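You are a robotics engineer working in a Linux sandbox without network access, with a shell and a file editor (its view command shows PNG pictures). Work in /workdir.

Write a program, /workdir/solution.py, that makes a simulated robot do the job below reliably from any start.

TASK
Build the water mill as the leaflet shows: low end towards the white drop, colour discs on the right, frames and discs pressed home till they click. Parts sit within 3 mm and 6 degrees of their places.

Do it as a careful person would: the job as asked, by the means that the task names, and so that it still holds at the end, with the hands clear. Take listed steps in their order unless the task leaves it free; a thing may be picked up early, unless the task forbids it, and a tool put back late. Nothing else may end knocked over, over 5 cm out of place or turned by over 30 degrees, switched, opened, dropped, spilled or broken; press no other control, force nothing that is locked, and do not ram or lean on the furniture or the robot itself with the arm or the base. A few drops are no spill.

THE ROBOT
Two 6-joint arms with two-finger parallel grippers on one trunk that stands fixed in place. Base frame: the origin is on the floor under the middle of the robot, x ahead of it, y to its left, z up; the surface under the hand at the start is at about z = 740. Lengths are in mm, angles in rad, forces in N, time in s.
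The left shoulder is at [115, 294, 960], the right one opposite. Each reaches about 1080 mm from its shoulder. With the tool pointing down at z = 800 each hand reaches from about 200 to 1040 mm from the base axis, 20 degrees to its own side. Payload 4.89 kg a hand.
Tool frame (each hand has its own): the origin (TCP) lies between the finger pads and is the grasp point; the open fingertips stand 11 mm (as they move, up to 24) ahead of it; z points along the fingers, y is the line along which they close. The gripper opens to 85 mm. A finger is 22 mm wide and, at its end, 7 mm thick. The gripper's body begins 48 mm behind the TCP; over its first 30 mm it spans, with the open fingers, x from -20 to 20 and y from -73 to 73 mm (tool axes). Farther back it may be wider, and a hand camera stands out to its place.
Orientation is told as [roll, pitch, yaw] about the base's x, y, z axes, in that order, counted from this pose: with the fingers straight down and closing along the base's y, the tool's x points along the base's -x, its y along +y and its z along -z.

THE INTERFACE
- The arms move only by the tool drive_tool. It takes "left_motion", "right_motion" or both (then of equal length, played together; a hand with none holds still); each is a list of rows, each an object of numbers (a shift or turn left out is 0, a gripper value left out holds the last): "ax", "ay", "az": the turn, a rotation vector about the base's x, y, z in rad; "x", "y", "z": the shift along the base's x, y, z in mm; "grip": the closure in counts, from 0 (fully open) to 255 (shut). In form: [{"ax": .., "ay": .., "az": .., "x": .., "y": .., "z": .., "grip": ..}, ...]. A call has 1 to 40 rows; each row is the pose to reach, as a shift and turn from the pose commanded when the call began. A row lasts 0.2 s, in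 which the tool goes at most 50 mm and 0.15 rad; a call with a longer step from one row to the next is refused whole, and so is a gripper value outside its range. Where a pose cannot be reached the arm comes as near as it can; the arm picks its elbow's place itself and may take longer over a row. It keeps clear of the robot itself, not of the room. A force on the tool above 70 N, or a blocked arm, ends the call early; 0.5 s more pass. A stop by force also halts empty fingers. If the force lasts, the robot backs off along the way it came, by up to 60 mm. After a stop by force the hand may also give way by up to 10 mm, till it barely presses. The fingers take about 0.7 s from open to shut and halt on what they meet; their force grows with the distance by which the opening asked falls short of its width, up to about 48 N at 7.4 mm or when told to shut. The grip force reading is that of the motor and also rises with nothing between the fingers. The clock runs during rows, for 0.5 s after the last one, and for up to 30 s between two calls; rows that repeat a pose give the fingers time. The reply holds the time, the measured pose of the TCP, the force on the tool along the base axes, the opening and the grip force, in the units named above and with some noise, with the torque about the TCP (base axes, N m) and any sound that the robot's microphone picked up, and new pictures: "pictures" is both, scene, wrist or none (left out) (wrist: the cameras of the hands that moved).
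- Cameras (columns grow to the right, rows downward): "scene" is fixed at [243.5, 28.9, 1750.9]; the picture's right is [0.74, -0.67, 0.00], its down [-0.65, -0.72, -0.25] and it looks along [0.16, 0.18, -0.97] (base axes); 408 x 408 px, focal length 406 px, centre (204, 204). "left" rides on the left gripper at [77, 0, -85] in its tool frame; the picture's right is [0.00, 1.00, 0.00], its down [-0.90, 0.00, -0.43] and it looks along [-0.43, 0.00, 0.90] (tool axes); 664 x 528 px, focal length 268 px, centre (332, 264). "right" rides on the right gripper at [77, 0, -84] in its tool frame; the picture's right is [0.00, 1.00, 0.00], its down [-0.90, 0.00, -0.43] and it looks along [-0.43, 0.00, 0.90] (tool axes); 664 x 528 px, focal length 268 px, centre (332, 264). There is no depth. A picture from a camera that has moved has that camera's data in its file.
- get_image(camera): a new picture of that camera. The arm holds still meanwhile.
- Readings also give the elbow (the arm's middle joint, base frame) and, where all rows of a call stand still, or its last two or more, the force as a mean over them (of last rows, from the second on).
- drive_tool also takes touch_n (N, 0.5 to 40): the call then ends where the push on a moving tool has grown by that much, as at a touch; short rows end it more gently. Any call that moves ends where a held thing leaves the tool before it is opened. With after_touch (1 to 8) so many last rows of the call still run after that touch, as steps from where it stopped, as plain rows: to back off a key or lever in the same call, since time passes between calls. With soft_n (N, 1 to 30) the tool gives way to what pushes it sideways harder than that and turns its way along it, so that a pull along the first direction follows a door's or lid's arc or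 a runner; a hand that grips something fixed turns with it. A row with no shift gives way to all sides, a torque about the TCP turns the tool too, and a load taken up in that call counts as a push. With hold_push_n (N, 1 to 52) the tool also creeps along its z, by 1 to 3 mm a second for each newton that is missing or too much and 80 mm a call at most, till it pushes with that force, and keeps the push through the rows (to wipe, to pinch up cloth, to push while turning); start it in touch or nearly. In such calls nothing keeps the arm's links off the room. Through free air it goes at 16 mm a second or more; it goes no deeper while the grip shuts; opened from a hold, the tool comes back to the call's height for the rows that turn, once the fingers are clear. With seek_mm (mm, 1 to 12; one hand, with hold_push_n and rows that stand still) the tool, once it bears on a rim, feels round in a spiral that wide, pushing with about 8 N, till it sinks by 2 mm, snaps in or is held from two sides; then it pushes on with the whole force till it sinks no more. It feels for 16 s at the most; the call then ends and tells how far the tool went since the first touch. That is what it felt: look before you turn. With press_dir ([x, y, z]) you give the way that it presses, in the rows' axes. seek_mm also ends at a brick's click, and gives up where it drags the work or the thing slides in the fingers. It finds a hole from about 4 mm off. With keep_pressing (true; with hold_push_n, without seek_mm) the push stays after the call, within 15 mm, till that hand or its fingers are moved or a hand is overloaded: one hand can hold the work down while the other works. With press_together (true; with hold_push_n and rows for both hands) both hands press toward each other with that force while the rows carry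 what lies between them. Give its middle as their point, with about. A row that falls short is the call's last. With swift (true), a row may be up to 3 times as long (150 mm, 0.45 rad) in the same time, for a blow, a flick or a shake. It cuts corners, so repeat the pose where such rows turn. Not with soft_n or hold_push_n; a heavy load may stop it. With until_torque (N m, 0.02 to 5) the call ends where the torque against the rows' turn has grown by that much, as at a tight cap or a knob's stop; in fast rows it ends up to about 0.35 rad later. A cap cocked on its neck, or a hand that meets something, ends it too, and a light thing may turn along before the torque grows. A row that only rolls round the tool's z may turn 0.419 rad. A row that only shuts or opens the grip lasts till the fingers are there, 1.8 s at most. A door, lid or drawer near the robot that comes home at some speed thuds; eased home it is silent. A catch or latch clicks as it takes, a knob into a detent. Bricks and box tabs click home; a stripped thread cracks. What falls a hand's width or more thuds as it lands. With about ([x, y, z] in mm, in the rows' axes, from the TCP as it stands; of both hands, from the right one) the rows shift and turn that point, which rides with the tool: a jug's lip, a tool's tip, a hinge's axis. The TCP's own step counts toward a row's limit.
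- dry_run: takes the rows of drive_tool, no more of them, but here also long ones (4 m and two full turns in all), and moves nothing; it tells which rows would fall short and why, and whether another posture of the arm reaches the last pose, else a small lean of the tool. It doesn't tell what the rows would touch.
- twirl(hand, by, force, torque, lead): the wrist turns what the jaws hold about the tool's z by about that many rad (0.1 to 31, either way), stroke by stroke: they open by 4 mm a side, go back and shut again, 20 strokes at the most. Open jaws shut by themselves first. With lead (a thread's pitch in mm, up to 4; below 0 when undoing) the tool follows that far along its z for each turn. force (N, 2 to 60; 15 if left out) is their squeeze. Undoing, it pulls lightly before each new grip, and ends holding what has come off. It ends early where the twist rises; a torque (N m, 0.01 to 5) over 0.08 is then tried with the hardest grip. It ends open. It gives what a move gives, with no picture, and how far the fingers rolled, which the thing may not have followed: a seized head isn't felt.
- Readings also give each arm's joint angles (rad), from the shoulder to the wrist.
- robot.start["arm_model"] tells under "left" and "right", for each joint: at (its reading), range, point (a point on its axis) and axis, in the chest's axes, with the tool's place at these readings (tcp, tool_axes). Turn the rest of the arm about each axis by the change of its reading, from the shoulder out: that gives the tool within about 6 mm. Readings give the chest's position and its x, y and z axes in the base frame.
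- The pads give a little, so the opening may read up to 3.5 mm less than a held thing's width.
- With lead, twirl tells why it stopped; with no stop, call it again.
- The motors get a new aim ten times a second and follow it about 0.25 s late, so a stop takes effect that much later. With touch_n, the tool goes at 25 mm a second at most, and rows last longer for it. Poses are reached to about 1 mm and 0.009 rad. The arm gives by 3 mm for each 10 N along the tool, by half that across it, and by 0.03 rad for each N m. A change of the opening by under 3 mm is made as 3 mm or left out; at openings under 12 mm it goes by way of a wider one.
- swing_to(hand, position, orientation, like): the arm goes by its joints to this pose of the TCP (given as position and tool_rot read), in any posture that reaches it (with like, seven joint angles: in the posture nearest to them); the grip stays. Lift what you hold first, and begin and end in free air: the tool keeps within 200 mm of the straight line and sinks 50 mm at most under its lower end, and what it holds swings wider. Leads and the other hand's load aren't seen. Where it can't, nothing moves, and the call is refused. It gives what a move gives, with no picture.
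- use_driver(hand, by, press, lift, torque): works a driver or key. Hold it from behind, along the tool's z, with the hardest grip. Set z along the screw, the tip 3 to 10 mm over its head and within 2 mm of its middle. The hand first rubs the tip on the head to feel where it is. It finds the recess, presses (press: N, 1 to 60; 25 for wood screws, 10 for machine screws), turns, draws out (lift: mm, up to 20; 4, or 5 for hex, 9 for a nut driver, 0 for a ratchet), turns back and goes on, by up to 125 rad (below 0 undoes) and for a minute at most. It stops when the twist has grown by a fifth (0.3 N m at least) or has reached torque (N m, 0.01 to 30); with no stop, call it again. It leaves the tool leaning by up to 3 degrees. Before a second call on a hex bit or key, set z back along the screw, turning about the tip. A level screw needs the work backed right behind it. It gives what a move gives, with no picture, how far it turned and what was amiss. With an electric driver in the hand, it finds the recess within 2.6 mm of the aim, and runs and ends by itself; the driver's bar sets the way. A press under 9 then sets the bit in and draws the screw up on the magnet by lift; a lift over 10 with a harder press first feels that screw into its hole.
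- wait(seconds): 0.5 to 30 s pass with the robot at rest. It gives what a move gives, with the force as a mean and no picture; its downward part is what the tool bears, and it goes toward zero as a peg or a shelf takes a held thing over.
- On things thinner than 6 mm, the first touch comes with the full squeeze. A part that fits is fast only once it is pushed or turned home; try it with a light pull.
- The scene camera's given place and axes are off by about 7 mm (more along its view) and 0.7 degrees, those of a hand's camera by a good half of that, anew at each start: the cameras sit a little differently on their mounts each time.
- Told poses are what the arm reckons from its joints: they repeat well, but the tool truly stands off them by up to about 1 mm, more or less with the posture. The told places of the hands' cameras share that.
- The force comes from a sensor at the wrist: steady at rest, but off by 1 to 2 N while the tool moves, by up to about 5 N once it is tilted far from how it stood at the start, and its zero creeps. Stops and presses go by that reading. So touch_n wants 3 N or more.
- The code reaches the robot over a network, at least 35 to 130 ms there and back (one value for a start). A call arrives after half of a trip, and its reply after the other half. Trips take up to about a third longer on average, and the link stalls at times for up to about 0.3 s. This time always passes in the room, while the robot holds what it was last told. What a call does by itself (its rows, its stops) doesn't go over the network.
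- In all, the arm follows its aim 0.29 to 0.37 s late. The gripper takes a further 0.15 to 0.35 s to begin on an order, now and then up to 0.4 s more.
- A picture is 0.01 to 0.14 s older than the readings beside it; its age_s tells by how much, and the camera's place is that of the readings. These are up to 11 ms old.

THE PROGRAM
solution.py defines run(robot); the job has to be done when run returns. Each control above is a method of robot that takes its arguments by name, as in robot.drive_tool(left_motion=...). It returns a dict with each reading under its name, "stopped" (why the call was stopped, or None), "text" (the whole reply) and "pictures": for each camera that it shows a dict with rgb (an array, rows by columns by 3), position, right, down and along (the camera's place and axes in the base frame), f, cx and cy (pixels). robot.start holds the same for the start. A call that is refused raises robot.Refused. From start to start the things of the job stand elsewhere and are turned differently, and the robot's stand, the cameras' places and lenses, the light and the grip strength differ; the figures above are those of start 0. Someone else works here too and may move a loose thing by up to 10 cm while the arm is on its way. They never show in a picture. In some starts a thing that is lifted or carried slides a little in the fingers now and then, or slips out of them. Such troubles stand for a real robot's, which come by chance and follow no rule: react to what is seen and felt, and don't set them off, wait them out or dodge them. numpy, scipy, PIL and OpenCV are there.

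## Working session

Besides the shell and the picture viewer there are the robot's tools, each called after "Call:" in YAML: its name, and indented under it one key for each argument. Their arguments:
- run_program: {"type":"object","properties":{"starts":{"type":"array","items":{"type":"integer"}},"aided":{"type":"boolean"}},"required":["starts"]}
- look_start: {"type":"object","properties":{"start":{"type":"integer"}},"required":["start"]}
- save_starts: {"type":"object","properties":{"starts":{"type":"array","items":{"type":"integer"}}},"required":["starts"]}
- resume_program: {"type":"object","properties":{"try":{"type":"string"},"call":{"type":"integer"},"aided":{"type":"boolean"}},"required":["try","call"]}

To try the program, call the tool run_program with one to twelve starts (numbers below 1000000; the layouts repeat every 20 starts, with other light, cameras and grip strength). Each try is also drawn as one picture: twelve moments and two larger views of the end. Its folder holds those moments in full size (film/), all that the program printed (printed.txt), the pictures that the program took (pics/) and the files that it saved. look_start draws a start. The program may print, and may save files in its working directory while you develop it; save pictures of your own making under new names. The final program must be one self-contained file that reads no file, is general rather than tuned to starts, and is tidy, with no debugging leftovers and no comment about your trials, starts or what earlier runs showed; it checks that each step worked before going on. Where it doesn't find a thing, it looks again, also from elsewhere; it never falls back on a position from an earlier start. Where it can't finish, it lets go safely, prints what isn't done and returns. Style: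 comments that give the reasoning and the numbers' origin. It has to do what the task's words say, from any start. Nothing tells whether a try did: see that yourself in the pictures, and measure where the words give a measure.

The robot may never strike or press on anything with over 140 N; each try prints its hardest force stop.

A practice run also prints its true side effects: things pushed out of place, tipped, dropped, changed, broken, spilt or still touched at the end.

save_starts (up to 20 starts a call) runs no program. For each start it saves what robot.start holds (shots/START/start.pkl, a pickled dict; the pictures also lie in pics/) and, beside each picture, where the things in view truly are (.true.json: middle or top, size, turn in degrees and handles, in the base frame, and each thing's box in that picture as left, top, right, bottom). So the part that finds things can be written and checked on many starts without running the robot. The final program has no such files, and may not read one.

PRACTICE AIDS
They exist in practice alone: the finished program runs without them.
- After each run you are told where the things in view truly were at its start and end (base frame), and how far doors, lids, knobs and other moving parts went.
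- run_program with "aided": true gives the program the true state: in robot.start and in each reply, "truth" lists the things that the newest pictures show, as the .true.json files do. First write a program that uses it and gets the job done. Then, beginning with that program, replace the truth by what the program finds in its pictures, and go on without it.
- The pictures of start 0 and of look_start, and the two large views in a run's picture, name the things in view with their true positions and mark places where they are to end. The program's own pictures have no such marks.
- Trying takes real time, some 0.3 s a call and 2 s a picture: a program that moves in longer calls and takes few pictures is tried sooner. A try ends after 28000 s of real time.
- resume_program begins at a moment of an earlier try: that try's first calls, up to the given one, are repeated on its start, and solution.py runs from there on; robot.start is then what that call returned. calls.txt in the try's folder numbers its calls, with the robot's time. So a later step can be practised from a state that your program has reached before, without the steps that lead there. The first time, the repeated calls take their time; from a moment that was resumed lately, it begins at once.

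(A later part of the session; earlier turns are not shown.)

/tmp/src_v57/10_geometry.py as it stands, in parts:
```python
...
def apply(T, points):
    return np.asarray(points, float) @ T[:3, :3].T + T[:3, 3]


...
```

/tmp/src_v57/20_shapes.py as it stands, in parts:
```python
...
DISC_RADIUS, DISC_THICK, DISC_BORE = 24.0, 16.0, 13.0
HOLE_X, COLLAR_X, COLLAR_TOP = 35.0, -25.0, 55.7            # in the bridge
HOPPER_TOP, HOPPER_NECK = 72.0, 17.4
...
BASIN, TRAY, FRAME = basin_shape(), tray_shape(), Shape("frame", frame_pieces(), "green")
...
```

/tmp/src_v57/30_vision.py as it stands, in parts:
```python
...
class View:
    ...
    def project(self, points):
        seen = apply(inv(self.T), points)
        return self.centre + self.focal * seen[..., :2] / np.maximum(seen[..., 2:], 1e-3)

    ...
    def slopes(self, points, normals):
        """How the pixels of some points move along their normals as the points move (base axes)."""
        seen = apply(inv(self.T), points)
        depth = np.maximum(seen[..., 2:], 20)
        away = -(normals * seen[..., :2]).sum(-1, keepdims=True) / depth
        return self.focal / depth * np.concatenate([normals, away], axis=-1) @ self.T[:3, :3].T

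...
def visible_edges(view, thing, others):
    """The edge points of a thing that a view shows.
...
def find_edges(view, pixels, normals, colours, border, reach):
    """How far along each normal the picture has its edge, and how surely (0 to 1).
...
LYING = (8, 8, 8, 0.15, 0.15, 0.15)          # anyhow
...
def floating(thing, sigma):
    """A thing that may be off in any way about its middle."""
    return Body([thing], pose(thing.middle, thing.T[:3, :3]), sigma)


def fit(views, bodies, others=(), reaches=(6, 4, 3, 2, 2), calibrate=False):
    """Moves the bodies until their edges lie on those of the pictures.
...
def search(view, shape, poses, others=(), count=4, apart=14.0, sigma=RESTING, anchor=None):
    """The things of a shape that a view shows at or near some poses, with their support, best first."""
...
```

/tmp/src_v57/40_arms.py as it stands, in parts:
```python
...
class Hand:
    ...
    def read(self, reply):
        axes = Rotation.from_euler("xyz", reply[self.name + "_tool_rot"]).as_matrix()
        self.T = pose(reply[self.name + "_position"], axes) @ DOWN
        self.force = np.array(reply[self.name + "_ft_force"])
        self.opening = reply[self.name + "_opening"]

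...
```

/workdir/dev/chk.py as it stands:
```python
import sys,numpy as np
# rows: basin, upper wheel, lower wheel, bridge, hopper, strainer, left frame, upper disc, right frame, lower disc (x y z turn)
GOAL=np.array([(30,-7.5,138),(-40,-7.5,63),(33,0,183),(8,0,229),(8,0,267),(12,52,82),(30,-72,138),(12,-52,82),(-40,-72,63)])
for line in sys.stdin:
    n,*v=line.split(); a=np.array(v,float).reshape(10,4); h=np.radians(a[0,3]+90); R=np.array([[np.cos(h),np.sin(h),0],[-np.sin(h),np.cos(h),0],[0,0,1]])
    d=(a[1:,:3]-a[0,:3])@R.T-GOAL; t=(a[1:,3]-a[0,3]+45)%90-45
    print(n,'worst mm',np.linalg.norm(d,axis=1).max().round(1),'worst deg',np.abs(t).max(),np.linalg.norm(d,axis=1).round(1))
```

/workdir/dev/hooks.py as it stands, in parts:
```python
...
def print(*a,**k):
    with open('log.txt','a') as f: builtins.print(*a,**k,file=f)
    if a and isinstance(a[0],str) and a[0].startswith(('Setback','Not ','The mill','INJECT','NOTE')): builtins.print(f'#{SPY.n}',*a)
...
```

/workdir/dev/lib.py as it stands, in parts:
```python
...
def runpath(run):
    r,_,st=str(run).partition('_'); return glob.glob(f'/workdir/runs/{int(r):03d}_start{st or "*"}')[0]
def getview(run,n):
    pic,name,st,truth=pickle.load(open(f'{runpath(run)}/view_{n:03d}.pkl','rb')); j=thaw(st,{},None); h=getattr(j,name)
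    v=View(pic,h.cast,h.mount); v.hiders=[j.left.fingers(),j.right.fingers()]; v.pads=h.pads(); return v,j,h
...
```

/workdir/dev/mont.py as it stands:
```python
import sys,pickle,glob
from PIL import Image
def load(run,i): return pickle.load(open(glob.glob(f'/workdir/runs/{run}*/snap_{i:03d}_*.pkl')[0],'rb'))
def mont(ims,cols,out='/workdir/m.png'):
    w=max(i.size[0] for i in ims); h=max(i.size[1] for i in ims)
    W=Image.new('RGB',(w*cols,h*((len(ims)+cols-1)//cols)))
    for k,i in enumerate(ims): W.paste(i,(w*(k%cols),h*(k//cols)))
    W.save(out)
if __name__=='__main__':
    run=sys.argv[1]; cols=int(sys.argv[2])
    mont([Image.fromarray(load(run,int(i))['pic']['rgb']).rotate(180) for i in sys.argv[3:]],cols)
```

```bash
cd /workdir; python3 -c "
import json
for t in json.load(open('shots/3/pics/000_scene.true.json')): print(t)
" | cut -c1-330
```

```text
time_s
things
```

View /workdir/start0/pics/000_scene.png

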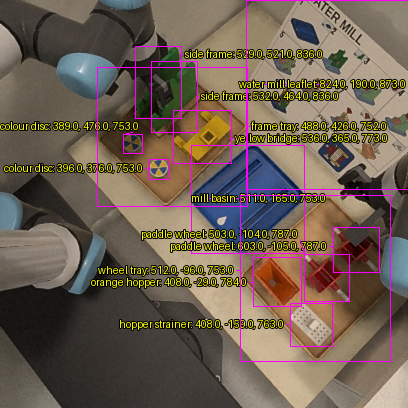

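```bash
cd /workdir && python3 -c "
import json
for t in json.load(open('shots/3/pics/000_scene.true.json'))['things']: print(t)
" | cut -c1-330; grep -h "fit strainer\|fit hopper\|fit bridge" runs/056_start86/log.txt | tail -22; grep -h "fit basin" runs/056_start86/log.txt | tail -3
```

```text
{'name': 'mill basin', 'centre': [576.0, 363.0, 753.0], 'size': [200.0, 230.0, 26.0], 'yaw': -92.0, 'tilt': 0, 'foot_top_z': [740.0, 766.0], 'box': [123, 187, 229, 287]}
{'name': 'paddle wheel', 'centre': [749.0, 95.0, 787.0], 'size': [76.0, 76.0, 138.0], 'yaw': 95.0, 'tilt': 90, 'foot_top_z': [749.0, 825.0], 'box': [275, 251, 315, 296]}
{'name': 'paddle wheel', 'centre': [650.0, 92.0, 787.0], 'size': [76.0, 76.0, 138.0], 'yaw': 95.0, 'tilt': 90, 'foot_top_z': [749.0, 825.0], 'box': [245, 275, 285, 319]}
{'name': 'yellow bridge', 'centre': [636.0, 564.0, 773.0], 'size': [124.0, 94.0, 56.0], 'yaw': -1.0, 'tilt': 0, 'foot_top_z': [745.0, 801.0], 'box': [125, 146, 179, 191]}
{'name': 'orange hopper', 'centre': [551.0, 163.0, 784.0], 'size': [100.0, 56.0, 72.0], 'yaw': -88.0, 'tilt': 0, 'foot_top_z': [748.0, 820.0], 'box': [194, 274, 237, 322]}
{'name': 'hopper strainer', 'centre': [556.0, 33.0, 763.0], 'size': [93.0, 49.0, 36.0], 'yaw': -85.0, 'tilt': 0, 'foot_top_z': [745.0, 781.0], 'box': [229, 323, 269, 367]}
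{'name': 'side frame', 'centre': [641.0, 720.0, 836.0], 'size': [12.0, 150.0, 174.0], 'yaw': -91.0, 'tilt': 0, 'foot_top_z': [749.0, 923.0], 'box': [96, 84, 143, 144]}
{'name': 'colour disc', 'centre': [498.0, 686.0, 753.0], 'size': [48.0, 48.0, 16.0], 'yaw': -66.0, 'tilt': 0, 'foot_top_z': [745.0, 761.0], 'box': [80, 156, 98, 173]}
{'name': 'side frame', 'centre': [640.0, 663.0, 836.0], 'size': [12.0, 150.0, 174.0], 'yaw': -91.0, 'tilt': 0, 'foot_top_z': [749.0, 923.0], 'box': [106, 98, 157, 157]}
{'name': 'colour disc', 'centre': [496.0, 586.0, 753.0], 'size': [48.0, 48.0, 16.0], 'yaw': -41.0, 'tilt': 0, 'foot_top_z': [745.0, 761.0], 'box': [98, 181, 116, 199]}
{'name': 'wheel tray', 'centre': [657.0, 101.0, 753.0], 'size': [264.0, 310.0, 26.0], 'yaw': -88.0, 'tilt': 0, 'foot_top_z': [740.0, 766.0], 'box': [184, 222, 342, 376]}
{'name': 'mini oven door', 'centre': [677.0, -361.0, 1053.0], 'handles': [[633.0, -358.0, 1148.0]], 'moves': 'turns', 'axis': [0.0, -1.0, 0.0], 'pivot': [677.0, -400.0, 932.0], 'now': -0.0, 'shut_open': [0.0, 88.0], 'box': [383, 395, 408, 408]}
{'name': 'frame tray', 'centre': [592.0, 629.0, 752.0], 'size': [264.0, 310.0, 25.0], 'yaw': -91.0, 'tilt': 0, 'foot_top_z': [740.0, 765.0], 'box': [67, 111, 196, 225]}
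   fit bridge sup 0.89 n 346 dx [ 0.73 -0.07  0.12] [-0.08 -0.04  0.01] -> [779.3 393.8 745.1] [-0.08 -0.04 91.44]
   fit hopper sup 0.86 n 105 dx [ 0.74 -0.53 -0.29] [ 0.01  0.05 -0.9 ] -> [696.1 -12.1 747.7] [0.01 0.05 4.7 ]
   fit strainer sup 1.00 n 63 dx [ 0.58 -1.41  0.2 ] [-0.02 -0.04  0.07] -> [ 706.2 -142.6  745.2] [-0.02 -0.04  6.92]
   fit bridge sup 0.92 n 240 dx [ 0.39  0.09 -0.35] [ 0.01 -0.09 -0.07] -> [779.2 394.1 744.7] [ 0.01 -0.09 91.37]
   fit bridge sup 0.88 n 238 dx [-0.86 -0.3  -0.08] [-0.15 -0.09 -0.04] -> [784.5 193.9 941.5] [ 0.16 -0.23 -4.27]
   fit bridge sup 0.89 n 238 dx [-0.3   0.06 -0.08] [-0.01  0.04 -0.01] -> [785.8 193.3 926.5] [ 0.17 -0.2  -4.21]
   fit bridge sup 0.82 n 238 dx [ 0.23 -0.22  0.2 ] [ 0.01 -0.21 -0.02] -> [785.3 192.8 908.1] [ 0.16 -0.3  -4.19]
   fit bridge sup 0.93 n 257 dx [1.02 0.22 0.71] [ 0.01 -0.2  -0.05] -> [785.1 192.9 907.9] [ 0.1  -0.23 -4.21]
   fit hopper sup 0.99 n 152 dx [-2.86 -0.92  0.37] [ 0.05  0.   -0.73] -> [693.3 -13.2 748.4] [0.05 0.   3.98]
   fit hopper sup 0.96 n 115 dx [-0.36 -0.47 13.49] [ 0.23  0.62 -0.17] -> [759.1 193.5 969.3] [-0.57 -0.23 -4.22]
   fit hopper sup 0.97 n 115 dx [-0.07  0.55  0.1 ] [0.3  0.09 0.11] -> [758.4 194.7 983.1] [-0.38  0.04 -4.21]
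   fit hopper sup 0.97 n 115 dx [-0.09 -0.21 -0.3 ] [-0.16 -0.01 -0.02] -> [758.4 193.6 968.6] [-0.37  0.2  -4.19]
   fit hopper sup 0.98 n 112 dx [ 0.32 -0.38  0.2 ] [-0.7  -0.08 -0.08] -> [757.9 194.2 946.8] [-0.29  0.9  -4.11]
   fit hopper sup 0.98 n 152 dx [ 0.02 -0.77  1.59] [-0.21  0.45  0.06] -> [758.1 193.9 947.2] [-0.32  0.46 -4.11]
   fit strainer sup 1.00 n 327 dx [-1.74  0.62 -0.1 ] [ 0.01 -0.14  0.14] -> [ 704.4 -142.2  744.9] [ 0.01 -0.14  7.05]
   fit strainer sup 0.98 n 309 dx [-0.32  0.4   0.37] [ 0.1  -0.24 -0.06] -> [ 758.9  194.5 1037.7] [-0.41 -0.2  -3.95]
   fit strainer sup 0.99 n 310 dx [ 0.19  0.11 -0.17] [-0.   -0.09  0.01] -> [ 760.1  194.1 1022.9] [-0.09  0.34 -3.94]
   fit strainer sup 0.98 n 180 dx [ 0.35 -0.28  0.02] [ 0.06 -0.59  0.08] -> [ 760.6  193.9 1001.9] [-0.01 -0.37 -3.93]
   fit strainer sup 0.99 n 280 dx [ 0.04 -0.28 -0.3 ] [ 0.14 -1.45  0.3 ] -> [ 760.9  194.1 1001.8] [ 0.13 -0.98 -3.89]
   fit bridge sup 0.86 n 642 dx [-0.43 -0.03  0.72] [-0.26 -0.11 -0.11] -> [784.3 192.8 907.6] [-0.18  0.14 -4.2 ]
   fit hopper sup 0.92 n 328 dx [-0.17  0.8  -0.34] [ 0.01 -0.1   0.05] -> [760.  195.3 944.8] [ 0.13  0.2  -4.06]
   fit strainer sup 0.96 n 414 dx [ 0.56 -0.3  -0.14] [ 0.21 -0.19  0.22] -> [ 760.7  194.2 1001.2] [ 0.31  0.08 -3.86]
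   fit basin sup 0.88 n 3031 dx [-0.04 -0.07 -1.11] [ 0.12  0.3  -0.02] -> [752.  195.5 738.9] [ 0.12  0.3  -4.11]
   fit basin sup 0.87 n 3358 dx [-0.08  0.09 -0.89] [0.11 0.27 0.03] -> [752.  195.6 739.1] [ 0.11  0.27 -4.08]
   fit basin sup 0.87 n 3248 dx [ 0.23 -0.22 -1.12] [ 0.01  0.14 -0.05] -> [752.2 195.4 738.9] [ 0.01  0.14 -4.14]
```

```bash
cd /workdir && cat > dev/st4.py <<'EOF'
import glob,re,sys,numpy as np
np.set_printoptions(suppress=True,precision=2,linewidth=200)
def P(l):
    m=re.search(r'-> \[(.*?)\] \[(.*?)\]',l); return np.array(m[1].split()+m[2].split(),float)
def local(b,f):
    a=np.radians(b[5]); d=f[:2]-b[:2]
    return np.array([d[0]*np.cos(a)+d[1]*np.sin(a),-d[0]*np.sin(a)+d[1]*np.cos(a),f[2]-740])
R={}
for d in sorted(sum((glob.glob(f'runs/0{r}_*') for r in sys.argv[1:]),[])):
    try: L=open(d+'/log.txt').read()
    except: continue
    if 'The mill is built' not in L: continue
    S=L.split('===== ')[1:]
    fb=lambda s,n:[P(l) for l in s.split('\n') if l.startswith('   fit '+n)]
    B=fb(S[-1],'basin')[-3:]; final=np.mean(B,0)
    if abs(final[5])>90: continue
    for n in ('bridge','hopper','strainer'):
        s=[s for s in S if s.startswith(n)][-1]
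        lines=s.split('\n'); k=max(i for i,l in enumerate(lines) if "{'touch_n': 5}" in l)
        pre='\n'.join(lines[:k]); post='\n'.join(lines[k:])
        r=np.r_[local(fb(pre,'basin')[-1],fb(pre,n)[-1])[:2],local(fb(post,'basin')[0],fb(post,n)[0]),local(fb(post,'basin')[1],fb(post,n)[1]),local(final,fb(post,'basin')[0]),local(final,fb(S[-1],n)[-1])]
        R.setdefault(n,[]).append(r)
print('pre-insert xy | inserted (same pic) | let go (same pic) | basin in that pic vs final | part at final')
for n,r in R.items(): r=np.array(r); print(n,len(r),'\n',r.mean(0),'\n',r.std(0))
EOF
python3 dev/st4.py 46 48 56 57
```

```text
pre-insert xy | inserted (same pic) | let go (same pic) | basin in that pic vs final | part at final
bridge 32 
 [ 31.89  -0.19  32.86  -0.19 168.17  32.88  -0.16 167.98   0.1    0.04  -0.69  32.61   0.35 167.62] 
 [0.48 0.39 0.25 0.27 0.28 0.31 0.25 0.33 0.34 0.33 0.25 0.37 0.32 0.4 ]
hopper 32 
 [  7.72   0.22   8.07   0.2  206.92   8.46  -0.17 207.24  -0.76   0.02  -0.4    8.15   1.13 205.05] 
 [0.67 0.6  0.57 0.36 0.42 1.26 0.94 0.51 0.51 0.37 0.29 0.56 0.52 0.39]
strainer 32 
 [  8.17   0.31   8.76   0.28 261.9    8.53   0.31 261.95  -0.08   0.1   -0.09   8.62   0.55 261.42] 
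 [0.72 0.71 0.87 0.6  0.33 0.77 0.61 0.4  0.29 0.47 0.29 0.6  0.53 0.33]
```

```bash
cd /workdir && cat > dev/t2.py <<'EOF'
exec(open('dev/lib.py').read())
import re
G={}
for run in ('56_86','56_87','56_88','56_91','56_95','56_96','56_97','56_103'):
    L=open(runpath(run)+'/log.txt').read().split('\n')
    ns=[int(L[i-1].split()[0][1:]) for i,l in enumerate(L) if l.startswith('   fit frame') and 'look' in L[i-1]]
    for n in ns[:12]:
        v,j,h=getview(run,n)
        t=h.load or min([t for t in j.things if t.shape is FRAME],key=lambda t:norm(t.middle-h.T[:3,3]))
        b=floating(t,LYING); fit([v],[b],j.things,(8,6,4,3,2,2))
        if b.support<0.8: continue
        P,nn,c,s,bo=visible_edges(v,t,[o for o in j.things if o is not t]+v.hiders); W=apply(t.T,P)
        m,su=find_edges(v,v.project(W),nn,c,bo,3); sl=v.slopes(W,nn)@t.T[:3,:3]
        for p,mm,ss,k,sil in zip(P,m,su,sl,s):
            if sil and ss>0.3 and abs(k[0])>0.7*norm(k):
                key=('pin' if p[2]>161 else f'x{round(p[0]/4)*4}' if p[2]>120 else None,int(np.sign(k[0])))
                if key[0]: G.setdefault(key,[]).append(mm/k[0])
for k in sorted(G): print(k,len(G[k]),np.median(G[k]).round(2),np.std(G[k]).round(2))
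EOF
python3 dev/t2.py
```

```text
(no output)
```

```bash
cd /workdir && ls runs/056_start86 | head -40 | tr '\n' ' '; sed -i "s/if b.support<0.8: continue/print(run,n,round(b.support,2),b.count,end='; ')/" dev/t2.py; sed -i "s/L\[i-1\].split()\[0\]\[1:\])/L[i-1].split()[0][1:])/" dev/t2.py; grep -n "look" runs/056_start86/log.txt | head -3; python3 dev/t2.py | tail -20
```

```text
calls.txt cp_014.pkl cp_034.pkl cp_046.pkl cp_065.pkl cp_076.pkl cp_097.pkl cp_115.pkl cp_136.pkl cp_154.pkl cp_175.pkl cp_191.pkl cp_210.pkl cp_231.pkl film film.png fit_014.jpg fit_019.jpg fit_026.jpg fit_028.jpg fit_031.jpg fit_034.jpg fit_046.jpg fit_050.jpg fit_057.jpg fit_059.jpg fit_062.jpg fit_065.jpg fit_076.jpg fit_081.jpg fit_089.jpg fit_091.jpg fit_094.jpg fit_097.jpg fit_100.jpg fit_107.jpg fit_109.jpg fit_112.jpg fit_115.jpg fit_118.jpg 3:#5 look left
7:#8 look left
10:#11 look left
```

```bash
cd /workdir && grep -n -B1 "fit frame" runs/056_start86/log.txt | head -12 | cut -c1-100; python3 dev/t2.py; echo rc $?; cat dev/t2.py | head -12
```

```text
21-   search disc [(0.75, [636.0, 506.0, 745.0], 0), (0.72, [636.0, 506.0, 745.0], 0), (0.7, [636.0,
22:   fit frame sup 0.97 n 225 dx [-0.16 -0.12 -0.55] [ 0.07 -0.03 -0.23] -> [778.6 493.3 748.4] [ 0
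23:   fit frame sup 1.00 n 150 dx [-0.18 -1.56 -0.41] [ 0.   -0.09 -0.17] -> [777.6 548.9 748.6] [ 0
--
44-note taken
45:   fit frame sup 0.93 n 90 dx [ 1.08 -0.55 -0.58] [-0.02  0.05  0.61] -> [779.7 492.8 748.4] [-0.
--
53-note taken
54:   fit frame sup 0.95 n 150 dx [-2.38 -0.07  2.16] [ 0.19 -0.57  0.66] -> [756.7 142.7 780.6] [-0
--
58-note taken
59:   fit frame sup 0.94 n 151 dx [-0.4  -0.13  0.22] [-0.    0.15 -0.25] -> [760.3 143.2 768.7] [-0
rc 0
exec(open('dev/lib.py').read())
import re
G={}
for run in ('56_86','56_87','56_88','56_91','56_95','56_96','56_97','56_103'):
    L=open(runpath(run)+'/log.txt').read().split('\n')
    ns=[int(L[i-1].split()[0][1:]) for i,l in enumerate(L) if l.startswith('   fit frame') and 'look' in L[i-1]]
    for n in ns[:12]:
        v,j,h=getview(run,n)
        t=h.load or min([t for t in j.things if t.shape is FRAME],key=lambda t:norm(t.middle-h.T[:3,3]))
        b=floating(t,LYING); fit([v],[b],j.things,(8,6,4,3,2,2))
        print(run,n,round(b.support,2),b.count,end='; ')
        P,nn,c,s,bo=visible_edges(v,t,[o for o in j.things if o is not t]+v.hiders); W=apply(t.T,P)
```

```bash
cd /workdir && sed -i "s/L=open(runpath(run)+'\/log.txt').read().split('\\\\n')/L=[l for l in open(runpath(run)+'\/log.txt').read().split('\\\\n') if not l.startswith('note')]/; s/print(run,n,round(b.support,2),b.count,end='; ')/if b.support<0.8: continue/" dev/t2.py && python3 dev/t2.py
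```

```text
('pin', 1) 145 0.12 0.32
('x-12', -1) 133 -0.05 0.19
('x12', 1) 59 -0.18 0.34
('x76', 1) 328 0.03 0.13
```

```bash
cd /workdir && sed -i 's/^HOLE_X, COLLAR_X, COLLAR_TOP = 35.0/HOLE_X, COLLAR_X, COLLAR_TOP = 34.0/' src/20_shapes.py && grep -n "HOLE_X" src/*.py && python3 dev/build.py
tail -5 solution.py
```

```text
src/20_shapes.py:126:HOLE_X, COLLAR_X, COLLAR_TOP = 34.0, -25.0, 55.7            # in the bridge
src/55_grips.py:133:    bridge = shift(SLOT_X + PIN_X - HOLE_X, 0, SLOT_FLOOR + FRAME_TOP)
    job = Job(robot)
    try:
        job.assemble()
    finally:
        job.finish()
```

Call:
run_program:
  starts: [118,119,120,121,122,123,124,125,126,127,128,129]

```text
start 118: the program ran to its end; ended at 446 s after 260 calls; force stops 0; side effects: none; picture: runs/060_start118/film.png
truly, at the start (base frame, mm): mill basin middle [537.0, 166.0, 753.0], turned -95.0 degrees; paddle wheel middle [564.0, -114.0, 787.0], turned 94.0 degrees; paddle wheel middle [464.0, -115.0, 787.0], turned 94.0 degrees; yellow bridge middle [549.0, 370.0, 773.0], turned -2.0 degrees; orange hopper middle [367.0, -43.0, 784.0], turned -89.0 degrees; hopper strainer middle [370.0, -173.0, 763.0], turned -86.0 degrees; side frame middle [556.0, 526.0, 836.0], turned -92.0 degrees; colour disc middle [413.0, 493.0, 753.0], turned -67.0 degrees; side frame middle [554.0, 469.0, 836.0], turned -92.0 degrees; colour disc middle [410.0, 393.0, 753.0], turned -42.0 degrees; wheel tray middle [472.0, -107.0, 753.0], turned -89.0 degrees; frame tray middle [506.0, 435.0, 752.0], turned -92.0 degrees; water mill leaflet middle [843.0, 98.0, 873.0], turned -101.0 degrees
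truly, at the end (base frame, mm): mill basin middle [542.0, 166.0, 753.0], turned -95.0 degrees; paddle wheel middle [571.0, 156.0, 891.0], turned -5.0 degrees; paddle wheel middle [502.0, 162.0, 816.0], turned 175.0 degrees; yellow bridge middle [575.0, 164.0, 936.0], turned -96.0 degrees; orange hopper middle [550.0, 167.0, 982.0], turned 84.0 degrees; hopper strainer middle [551.0, 166.0, 1020.0], turned -96.0 degrees; side frame middle [559.0, 217.0, 835.0], turned -95.0 degrees; colour disc middle [565.0, 92.0, 891.0], turned 175.0 degrees; side frame middle [549.0, 113.0, 835.0], turned -95.0 degrees; colour disc middle [496.0, 98.0, 816.0], turned 175.0 degrees; mini oven door middle [577.0, -561.0, 1053.0], turned to -0.0 degrees (shut 0.0, open 88.0); frame tray middle [506.0, 435.0, 752.0], turned -92.0 degrees
truly, parts that move: mini oven door turns from 0 (shut) to 88 (open) degrees: -0 at the start, -0 to -0 on the way, -0 at the end
The mill is built.

start 119: the program ran to its end; ended at 3 s after 2 calls; force stops 0; side effects: none; picture: runs/060_start119/film.png
truly, at the start (base frame, mm): mill basin middle [394.0, 146.0, 753.0], turned -95.0 degrees; paddle wheel middle [504.0, -128.0, 787.0], turned 92.0 degrees; paddle wheel middle [404.0, -125.0, 787.0], turned 92.0 degrees; yellow bridge middle [433.0, 357.0, 773.0], turned 3.0 degrees; orange hopper middle [309.0, -50.0, 784.0], turned -92.0 degrees; hopper strainer middle [307.0, -180.0, 763.0], turned -89.0 degrees; side frame middle [427.0, 513.0, 836.0], turned -87.0 degrees; colour disc middle [287.0, 469.0, 753.0], turned -62.0 degrees; side frame middle [430.0, 456.0, 836.0], turned -87.0 degrees; colour disc middle [292.0, 369.0, 753.0], turned -37.0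 degrees; wheel tray middle [412.0, -118.0, 753.0], turned -92.0 degrees; frame tray middle [385.0, 419.0, 752.0], turned -87.0 degrees; water mill leaflet middle [742.0, 67.0, 873.0], turned -80.0 degrees
truly, at the end (base frame, mm): mill basin middle [394.0, 146.0, 753.0], turned -95.0 degrees; paddle wheel middle [504.0, -128.0, 787.0], turned 92.0 degrees; paddle wheel middle [404.0, -125.0, 787.0], turned 92.0 degrees; yellow bridge middle [433.0, 357.0, 773.0], turned 3.0 degrees; orange hopper middle [309.0, -50.0, 784.0], turned -92.0 degrees; hopper strainer middle [307.0, -180.0, 763.0], turned -89.0 degrees; side frame middle [427.0, 513.0, 836.0], turned -87.0 degrees; colour disc middle [287.0, 469.0, 753.0], turned -62.0 degrees; side frame middle [430.0, 456.0, 836.0], turned -87.0 degrees; colour disc middle [292.0, 369.0, 753.0], turned -37.0 degrees; frame tray middle [385.0, 419.0, 752.0], turned -87.0 degrees; mini oven door middle [477.0, -561.0, 1053.0], turned to -0.0 degrees (shut 0.0, open 88.0)
truly, parts that move: mini oven door turns from 0 (shut) to 88 (open) degrees: -0 at the start, -0 to -0 on the way, -0 at the end
Setback: the basin's white drop is not to be seen.
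Setback: the basin's white drop is not to be seen.
Setback: the basin's white drop is not to be seen.
Setback: the basin's white drop is not to be seen.
Setback: the basin's white drop is not to be seen.
Setback: the basin's white drop is not to be seen.
Setback: the basin's white drop is not to be seen.
Setback: the basin's white drop is not to be seen.
Setback: the basin's white drop is not to be seen.
Setback: the basin's white drop is not to be seen.
Setback: the basin's white drop is not to be seen.
Setback: the basin's white drop is not to be seen.
Not clear: the left hand has no way back.
Not done: the first frame is not in its place; the second frame is not in its place; the lower wheel is not in its place; the upper wheel is not in its place; the lower disc is not in its place; the upper disc is not in its place; the bridge is not in its place; the hopper is not in its place; the strainer is not in its place.

start 120: the program ran to its end; ended at 461 s after 269 calls; force stops 0; side effects: none; picture: runs/060_start120/film.png
truly, at the start (base frame, mm): mill basin middle [511.0, 165.0, 753.0], turned -91.0 degrees; paddle wheel middle [604.0, -105.0, 787.0], turned 93.0 degrees; paddle wheel middle [504.0, -104.0, 787.0], turned 93.0 degrees; yellow bridge middle [536.0, 365.0, 773.0], turned 4.0 degrees; orange hopper middle [408.0, -29.0, 784.0], turned -91.0 degrees; hopper strainer middle [408.0, -159.0, 763.0], turned -88.0 degrees; side frame middle [529.0, 521.0, 836.0], turned -86.0 degrees; colour disc middle [389.0, 476.0, 753.0], turned -61.0 degrees; side frame middle [532.0, 464.0, 836.0], turned -86.0 degrees; colour disc middle [395.0, 376.0, 753.0], turned -36.0 degrees; wheel tray middle [512.0, -96.0, 753.0], turned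 -91.0 degrees; frame tray middle [488.0, 427.0, 752.0], turned -86.0 degrees; water mill leaflet middle [824.0, 190.0, 873.0], turned -92.0 degrees
truly, at the end (base frame, mm): mill basin middle [515.0, 164.0, 753.0], turned -91.0 degrees; paddle wheel middle [545.0, 156.0, 891.0], turned 179.0 degrees; paddle wheel middle [474.0, 157.0, 816.0], turned 0.0 degrees; yellow bridge middle [548.0, 164.0, 936.0], turned -91.0 degrees; orange hopper middle [523.0, 165.0, 982.0], turned -91.0 degrees; hopper strainer middle [523.0, 165.0, 1020.0], turned -91.0 degrees; side frame middle [527.0, 216.0, 835.0], turned -91.0 degrees; colour disc middle [544.0, 92.0, 891.0], turned 179.0 degrees; side frame middle [526.0, 112.0, 835.0], turned -91.0 degrees; colour disc middle [474.0, 92.0, 816.0], turned 180.0 degrees; mini oven door middle [527.0, -561.0, 1053.0], turned to -0.0 degrees (shut 0.0, open 88.0); frame tray middle [488.0, 427.0, 752.0], turned -86.0 degrees
truly, parts that move: mini oven door turns from 0 (shut) to 88 (open) degrees: -0 at the start, -0 to -0 on the way, -0 at the end
The mill is built.

start 121: the program ran to its end; ended at 486 s after 280 calls; force stops 0; side effects: none; picture: runs/060_start121/film.png
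truly, at the start (base frame, mm): mill basin middle [552.0, 149.0, 753.0], turned 95.0 degrees; paddle wheel middle [693.0, -123.0, 787.0], turned 97.0 degrees; paddle wheel middle [593.0, -128.0, 787.0], turned 97.0 degrees; yellow bridge middle [672.0, 363.0, 773.0], turned 3.0 degrees; orange hopper middle [492.0, -61.0, 784.0], turned -87.0 degrees; hopper strainer middle [502.0, -191.0, 763.0], turned -84.0 degrees; side frame middle [666.0, 519.0, 836.0], turned -87.0 degrees; colour disc middle [526.0, 475.0, 753.0], turned -62.0 degrees; side frame middle [669.0, 462.0, 836.0], turned -87.0 degrees; colour disc middle [532.0, 375.0, 753.0], turned -37.0 degrees; frame tray middle [624.0, 425.0, 752.0], turned -87.0 degrees; wheel tray middle [601.0, -120.0, 753.0], turned -87.0 degrees
truly, at the end (base frame, mm): mill basin middle [554.0, 147.0, 753.0], turned 96.0 degrees; paddle wheel middle [523.0, 152.0, 891.0], turned -174.0 degrees; paddle wheel middle [593.0, 159.0, 816.0], turned 5.0 degrees; yellow bridge middle [522.0, 143.0, 936.0], turned 95.0 degrees; orange hopper middle [547.0, 145.0, 982.0], turned 95.0 degrees; hopper strainer middle [546.0, 145.0, 1020.0], turned 95.0 degrees; side frame middle [537.0, 198.0, 835.0], turned 96.0 degrees; colour disc middle [517.0, 216.0, 891.0], turned 6.0 degrees; side frame middle [548.0, 94.0, 835.0], turned 96.0 degrees; colour disc middle [587.0, 223.0, 816.0], turned 5.0 degrees; mini oven door middle [677.0, -561.0, 1053.0], turned to -0.0 degrees (shut 0.0, open 88.0)
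truly, parts that move: mini oven door turns from 0 (shut) to 88 (open) degrees: -0 at the start, -0 to -0 on the way, -0 at the end
The mill is built.

start 122: the program ran to its end; ended at 454 s after 267 calls; force stops 0; side effects: none; picture: runs/060_start122/film.png
truly, at the start (base frame, mm): mill basin middle [621.0, 365.0, 753.0], turned -92.0 degrees; paddle wheel middle [710.0, 70.0, 787.0], turned 94.0 degrees; paddle wheel middle [610.0, 69.0, 787.0], turned 94.0 degrees; yellow bridge middle [655.0, 560.0, 773.0], turned -3.0 degrees; orange hopper middle [512.0, 141.0, 784.0], turned -89.0 degrees; hopper strainer middle [515.0, 11.0, 763.0], turned -86.0 degrees; side frame middle [665.0, 716.0, 836.0], turned -93.0 degrees; colour disc middle [521.0, 685.0, 753.0], turned -68.0 degrees; side frame middle [662.0, 659.0, 836.0], turned -93.0 degrees; colour disc middle [516.0, 585.0, 753.0], turned -43.0 degrees; frame tray middle [613.0, 626.0, 752.0], turned -93.0 degrees; wheel tray middle [618.0, 77.0, 753.0], turned -89.0 degrees
truly, at the end (base frame, mm): mill basin middle [625.0, 365.0, 753.0], turned -91.0 degrees; paddle wheel middle [654.0, 357.0, 891.0], turned -1.0 degrees; paddle wheel middle [584.0, 358.0, 816.0], turned 179.0 degrees; yellow bridge middle [657.0, 365.0, 936.0], turned -91.0 degrees; orange hopper middle [632.0, 366.0, 982.0], turned -91.0 degrees; hopper strainer middle [633.0, 366.0, 1020.0], turned -91.0 degrees; side frame middle [637.0, 417.0, 835.0], turned -91.0 degrees; colour disc middle [652.0, 293.0, 891.0], turned 179.0 degrees; side frame middle [636.0, 313.0, 835.0], turned -91.0 degrees; colour disc middle [582.0, 294.0, 816.0], turned 179.0 degrees; mini oven door middle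 [677.0, -361.0, 1053.0], turned to -0.0 degrees (shut 0.0, open 88.0)
truly, parts that move: mini oven door turns from 0 (shut) to 88 (open) degrees: -0 at the start, -0 to -0 on the way, -0 at the end
The mill is built.

start 123: the program ran to its end; ended at 441 s after 265 calls; force stops 0; side effects: none; picture: runs/060_start123/film.png
truly, at the start (base frame, mm): mill basin middle [576.0, 363.0, 753.0], turned -92.0 degrees; paddle wheel middle [749.0, 95.0, 787.0], turned 95.0 degrees; paddle wheel middle [650.0, 92.0, 787.0], turned 95.0 degrees; yellow bridge middle [636.0, 564.0, 773.0], turned -1.0 degrees; orange hopper middle [551.0, 163.0, 784.0], turned -88.0 degrees; hopper strainer middle [556.0, 33.0, 763.0], turned -85.0 degrees; side frame middle [641.0, 720.0, 836.0], turned -91.0 degrees; colour disc middle [498.0, 686.0, 753.0], turned -66.0 degrees; side frame middle [640.0, 663.0, 836.0], turned -91.0 degrees; colour disc middle [496.0, 586.0, 753.0], turned -41.0 degrees; wheel tray middle [657.0, 101.0, 753.0], turned -88.0 degrees; frame tray middle [592.0, 629.0, 752.0], turned -91.0 degrees; mini oven door middle [677.0, -361.0, 1053.0], turned to -0.0 degrees (shut 0.0, open 88.0)
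truly, at the end (base frame, mm): mill basin middle [581.0, 363.0, 753.0], turned -92.0 degrees; paddle wheel middle [610.0, 353.0, 891.0], turned 178.0 degrees; paddle wheel middle [540.0, 356.0, 816.0], turned -2.0 degrees; yellow bridge middle [614.0, 362.0, 936.0], turned -92.0 degrees; orange hopper middle [588.0, 363.0, 982.0], turned -92.0 degrees; hopper strainer middle [589.0, 363.0, 1020.0], turned -92.0 degrees; side frame middle [595.0, 414.0, 835.0], turned -92.0 degrees; colour disc middle [608.0, 289.0, 891.0], turned -3.0 degrees; side frame middle [591.0, 310.0, 835.0], turned -92.0 degrees; colour disc middle [538.0, 292.0, 816.0], turned 178.0 degrees; mini oven door middle [677.0, -361.0, 1053.0], turned to -0.0 degrees (shut 0.0, open 88.0)
truly, parts that move: mini oven door turns from 0 (shut) to 88 (open) degrees: -0 at the start, -0 to -0 on the way, -0 at the end
The mill is built.

start 124: the program ran to its end; ended at 485 s after 289 calls; force stops 0; side effects: none; picture: runs/060_start124/film.png
truly, at the start (base frame, mm): mill basin middle [568.0, 155.0, 753.0], turned -90.0 degrees; paddle wheel middle [653.0, -107.0, 787.0], turned 93.0 degrees; paddle wheel middle [553.0, -106.0, 787.0], turned 93.0 degrees; yellow bridge middle [638.0, 340.0, 773.0], turned -1.0 degrees; orange hopper middle [456.0, -32.0, 784.0], turned -90.0 degrees; hopper strainer middle [457.0, -162.0, 763.0], turned -87.0 degrees; side frame middle [642.0, 496.0, 836.0], turned -91.0 degrees; colour disc middle [500.0, 461.0, 753.0], turned -66.0 degrees; side frame middle [641.0, 439.0, 836.0], turned -91.0 degrees; colour disc middle [498.0, 361.0, 753.0], turned -41.0 degrees; wheel tray middle [561.0, -98.0, 753.0], turned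 -90.0 degrees; frame tray middle [594.0, 405.0, 752.0], turned -91.0 degrees; water mill leaflet middle [921.0, 126.0, 873.0], turned -86.0 degrees
truly, at the end (base frame, mm): mill basin middle [572.0, 155.0, 753.0], turned -90.0 degrees; paddle wheel middle [601.0, 147.0, 891.0], turned 0.0 degrees; paddle wheel middle [532.0, 148.0, 816.0], turned 180.0 degrees; yellow bridge middle [605.0, 156.0, 936.0], turned -90.0 degrees; orange hopper middle [580.0, 156.0, 982.0], turned -90.0 degrees; hopper strainer middle [581.0, 157.0, 1020.0], turned 90.0 degrees; side frame middle [584.0, 207.0, 835.0], turned -90.0 degrees; colour disc middle [601.0, 83.0, 891.0], turned -180.0 degrees; side frame middle [584.0, 103.0, 835.0], turned -90.0 degrees; colour disc middle [532.0, 83.0, 816.0], turned 180.0 degrees; mini oven door middle [627.0, -561.0, 1053.0], turned to -0.0 degrees (shut 0.0, open 88.0)
truly, parts that move: mini oven door turns from 0 (shut) to 88 (open) degrees: -0 at the start, -0 to -0 on the way, -0 at the end
Setback: the strainer is not where it was.
The mill is built.

start 125: the program ran to its end; ended at 436 s after 265 calls; force stops 0; side effects: none; picture: runs/060_start125/film.png
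truly, at the start (base frame, mm): mill basin middle [518.0, 155.0, 753.0], turned -90.0 degrees; paddle wheel middle [653.0, -107.0, 787.0], turned 96.0 degrees; paddle wheel middle [553.0, -112.0, 787.0], turned 96.0 degrees; yellow bridge middle [593.0, 359.0, 773.0], turned 4.0 degrees; orange hopper middle [453.0, -43.0, 784.0], turned -88.0 degrees; hopper strainer middle [460.0, -173.0, 763.0], turned -85.0 degrees; side frame middle [584.0, 515.0, 836.0], turned -86.0 degrees; colour disc middle [445.0, 468.0, 753.0], turned -61.0 degrees; side frame middle [588.0, 458.0, 836.0], turned -86.0 degrees; colour disc middle [452.0, 368.0, 753.0], turned -36.0 degrees; frame tray middle [543.0, 420.0, 752.0], turned -86.0 degrees; wheel tray middle [560.0, -103.0, 753.0], turned -88.0 degrees; water mill leaflet middle [866.0, 102.0, 873.0], turned -90.0 degrees
truly, at the end (base frame, mm): mill basin middle [524.0, 156.0, 753.0], turned -90.0 degrees; paddle wheel middle [554.0, 148.0, 891.0], turned 180.0 degrees; paddle wheel middle [483.0, 148.0, 816.0], turned 180.0 degrees; yellow bridge middle [557.0, 156.0, 936.0], turned -90.0 degrees; orange hopper middle [532.0, 156.0, 982.0], turned -90.0 degrees; hopper strainer middle [533.0, 156.0, 1020.0], turned -90.0 degrees; side frame middle [536.0, 208.0, 835.0], turned -90.0 degrees; colour disc middle [554.0, 84.0, 891.0], turned 180.0 degrees; side frame middle [536.0, 104.0, 835.0], turned -90.0 degrees; colour disc middle [483.0, 84.0, 816.0], turned 180.0 degrees; mini oven door middle [577.0, -561.0, 1053.0], turned to -0.0 degrees (shut 0.0, open 88.0)
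truly, parts that move: mini oven door turns from 0 (shut) to 88 (open) degrees: -0 at the start, -0 to -0 on the way, -0 at the end
The mill is built.

start 126: the program ran to its end; ended at 552 s after 331 calls; force stops 0; side effects: none; picture: runs/060_start126/film.png
truly, at the start (base frame, mm): mill basin middle [750.0, 197.0, 753.0], turned -95.0 degrees; paddle wheel middle [895.0, -72.0, 787.0], turned 97.0 degrees; paddle wheel middle [795.0, -79.0, 787.0], turned 97.0 degrees; yellow bridge middle [779.0, 394.0, 773.0], turned 1.0 degrees; orange hopper middle [693.0, -12.0, 784.0], turned -86.0 degrees; hopper strainer middle [704.0, -142.0, 763.0], turned -83.0 degrees; side frame middle [778.0, 550.0, 836.0], turned -89.0 degrees; colour disc middle [637.0, 510.0, 753.0], turned -64.0 degrees; side frame middle [779.0, 493.0, 836.0], turned -89.0 degrees; colour disc middle [639.0, 410.0, 753.0], turned -39.0 degrees; frame tray middle [733.0, 457.0, 752.0], turned -89.0 degrees; wheel tray middle [803.0, -70.0, 753.0], turned -86.0 degrees
truly, at the end (base frame, mm): mill basin middle [754.0, 197.0, 753.0], turned -95.0 degrees; paddle wheel middle [783.0, 187.0, 891.0], turned 175.0 degrees; paddle wheel middle [713.0, 193.0, 816.0], turned 175.0 degrees; yellow bridge middle [787.0, 195.0, 936.0], turned -95.0 degrees; orange hopper middle [762.0, 198.0, 982.0], turned 85.0 degrees; hopper strainer middle [763.0, 198.0, 1020.0], turned -95.0 degrees; side frame middle [770.0, 248.0, 835.0], turned -95.0 degrees; colour disc middle [778.0, 123.0, 891.0], turned 175.0 degrees; side frame middle [762.0, 145.0, 835.0], turned -95.0 degrees; colour disc middle [708.0, 129.0, 816.0], turned 175.0 degrees
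Setback: the frame has left the fingers.
The mill is built.

start 127: the program ran to its end; ended at 455 s after 269 calls; force stops 0; side effects: none; picture: runs/060_start127/film.png
truly, at the start (base frame, mm): mill basin middle [491.0, 226.0, 753.0], turned -88.0 degrees; paddle wheel middle [538.0, -74.0, 787.0], turned 89.0 degrees; paddle wheel middle [438.0, -67.0, 787.0], turned 89.0 degrees; yellow bridge middle [528.0, 423.0, 773.0], turned -1.0 degrees; orange hopper middle [347.0, 12.0, 784.0], turned -94.0 degrees; hopper strainer middle [339.0, -118.0, 763.0], turned -91.0 degrees; side frame middle [532.0, 578.0, 836.0], turned -91.0 degrees; colour disc middle [390.0, 544.0, 753.0], turned -66.0 degrees; side frame middle [531.0, 521.0, 836.0], turned -91.0 degrees; colour disc middle [388.0, 444.0, 753.0], turned -41.0 degrees; frame tray middle [484.0, 487.0, 752.0], turned -91.0 degrees; wheel tray middle [447.0, -60.0, 753.0], turned -94.0 degrees; water mill leaflet middle [822.0, 122.0, 873.0], turned -90.0 degrees
truly, at the end (base frame, mm): mill basin middle [494.0, 228.0, 753.0], turned -88.0 degrees; paddle wheel middle [524.0, 222.0, 891.0], turned -178.0 degrees; paddle wheel middle [454.0, 219.0, 816.0], turned -178.0 degrees; yellow bridge middle [527.0, 230.0, 936.0], turned -88.0 degrees; orange hopper middle [502.0, 230.0, 982.0], turned 92.0 degrees; hopper strainer middle [503.0, 230.0, 1020.0], turned -88.0 degrees; side frame middle [504.0, 280.0, 835.0], turned -88.0 degrees; colour disc middle [526.0, 157.0, 891.0], turned 2.0 degrees; side frame middle [508.0, 176.0, 835.0], turned -88.0 degrees; colour disc middle [457.0, 154.0, 816.0], turned -178.0 degrees; mini oven door middle [527.0, -511.0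, 1053.0], turned to -0.0 degrees (shut 0.0, open 88.0); frame tray middle [484.0, 487.0, 752.0], turned -91.0 degrees
truly, parts that move: mini oven door turns from 0 (shut) to 88 (open) degrees: -0 at the start, -0 to -0 on the way, -0 at the end
The mill is built.

start 128: the program ran to its end; ended at 448 s after 268 calls; force stops 0; side effects: none; picture: runs/060_start128/film.png
truly, at the start (base frame, mm): mill basin middle [450.0, 143.0, 753.0], turned -87.0 degrees; paddle wheel middle [566.0, -122.0, 787.0], turned 96.0 degrees; paddle wheel middle [466.0, -127.0, 787.0], turned 96.0 degrees; yellow bridge middle [564.0, 346.0, 773.0], turned 1.0 degrees; orange hopper middle [365.0, -59.0, 784.0], turned -87.0 degrees; hopper strainer middle [374.0, -189.0, 763.0], turned -84.0 degrees; side frame middle [564.0, 502.0, 836.0], turned -89.0 degrees; colour disc middle [422.0, 463.0, 753.0], turned -64.0 degrees; side frame middle [565.0, 445.0, 836.0], turned -89.0 degrees; colour disc middle [424.0, 363.0, 753.0], turned -39.0 degrees; wheel tray middle [473.0, -119.0, 753.0], turned -87.0 degrees; water mill leaflet middle [801.0, 109.0, 873.0], turned -88.0 degrees; frame tray middle [518.0, 409.0, 752.0], turned -89.0 degrees
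truly, at the end (base frame, mm): mill basin middle [455.0, 144.0, 753.0], turned -87.0 degrees; paddle wheel middle [484.0, 138.0, 891.0], turned 3.0 degrees; paddle wheel middle [415.0, 135.0, 816.0], turned -177.0 degrees; yellow bridge middle [487.0, 146.0, 936.0], turned -88.0 degrees; orange hopper middle [463.0, 145.0, 982.0], turned -88.0 degrees; hopper strainer middle [463.0, 146.0, 1020.0], turned -88.0 degrees; side frame middle [464.0, 196.0, 835.0], turned -87.0 degrees; colour disc middle [488.0, 73.0, 891.0], turned 3.0 degrees; side frame middle [469.0, 92.0, 835.0], turned -87.0 degrees; colour disc middle [419.0, 70.0, 816.0], turned -177.0 degrees; mini oven door middle [527.0, -561.0, 1053.0], turned to -0.0 degrees (shut 0.0, open 88.0); frame tray middle [518.0, 409.0, 752.0], turned -89.0 degrees
truly, parts that move: mini oven door turns from 0 (shut) to 88 (open) degrees: -0 at the start, -0 to -0 on the way, -0 at the end
The mill is built.

start 129: the program ran to its end; ended at 426 s after 258 calls; force stops 0; side effects: none; picture: runs/060_start129/film.png
truly, at the start (base frame, mm): mill basin middle [526.0, 151.0, 753.0], turned -91.0 degrees; paddle wheel middle [586.0, -109.0, 787.0], turned 95.0 degrees; paddle wheel middle [486.0, -112.0, 787.0], turned 95.0 degrees; yellow bridge middle [566.0, 369.0, 773.0], turned 4.0 degrees; orange hopper middle [387.0, -42.0, 784.0], turned -88.0 degrees; hopper strainer middle [392.0, -172.0, 763.0], turned -85.0 degrees; side frame middle [556.0, 525.0, 836.0], turned -86.0 degrees; colour disc middle [417.0, 477.0, 753.0], turned -61.0 degrees; side frame middle [560.0, 468.0, 836.0], turned -86.0 degrees; colour disc middle [425.0, 377.0, 753.0], turned -36.0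 degrees; frame tray middle [516.0, 429.0, 752.0], turned -86.0 degrees; wheel tray middle [493.0, -104.0, 753.0], turned -88.0 degrees; water mill leaflet middle [864.0, 171.0, 873.0], turned -94.0 degrees
truly, at the end (base frame, mm): mill basin middle [529.0, 151.0, 753.0], turned -91.0 degrees; paddle wheel middle [559.0, 142.0, 891.0], turned 179.0 degrees; paddle wheel middle [489.0, 144.0, 816.0], turned 179.0 degrees; yellow bridge middle [563.0, 151.0, 936.0], turned -91.0 degrees; orange hopper middle [538.0, 152.0, 982.0], turned -91.0 degrees; hopper strainer middle [539.0, 151.0, 1020.0], turned -91.0 degrees; side frame middle [543.0, 203.0, 835.0], turned -91.0 degrees; colour disc middle [558.0, 78.0, 891.0], turned 179.0 degrees; side frame middle [540.0, 99.0, 835.0], turned -91.0 degrees; colour disc middle [488.0, 80.0, 816.0], turned 179.0 degrees; mini oven door middle [577.0, -561.0, 1053.0], turned to -0.0 degrees (shut 0.0, open 88.0); frame tray middle [516.0, 429.0, 752.0], turned -86.0 degrees
truly, parts that move: mini oven door turns from 0 (shut) to 88 (open) degrees: -0 at the start, -0 to -0 on the way, -0 at the end
The mill is built.
```

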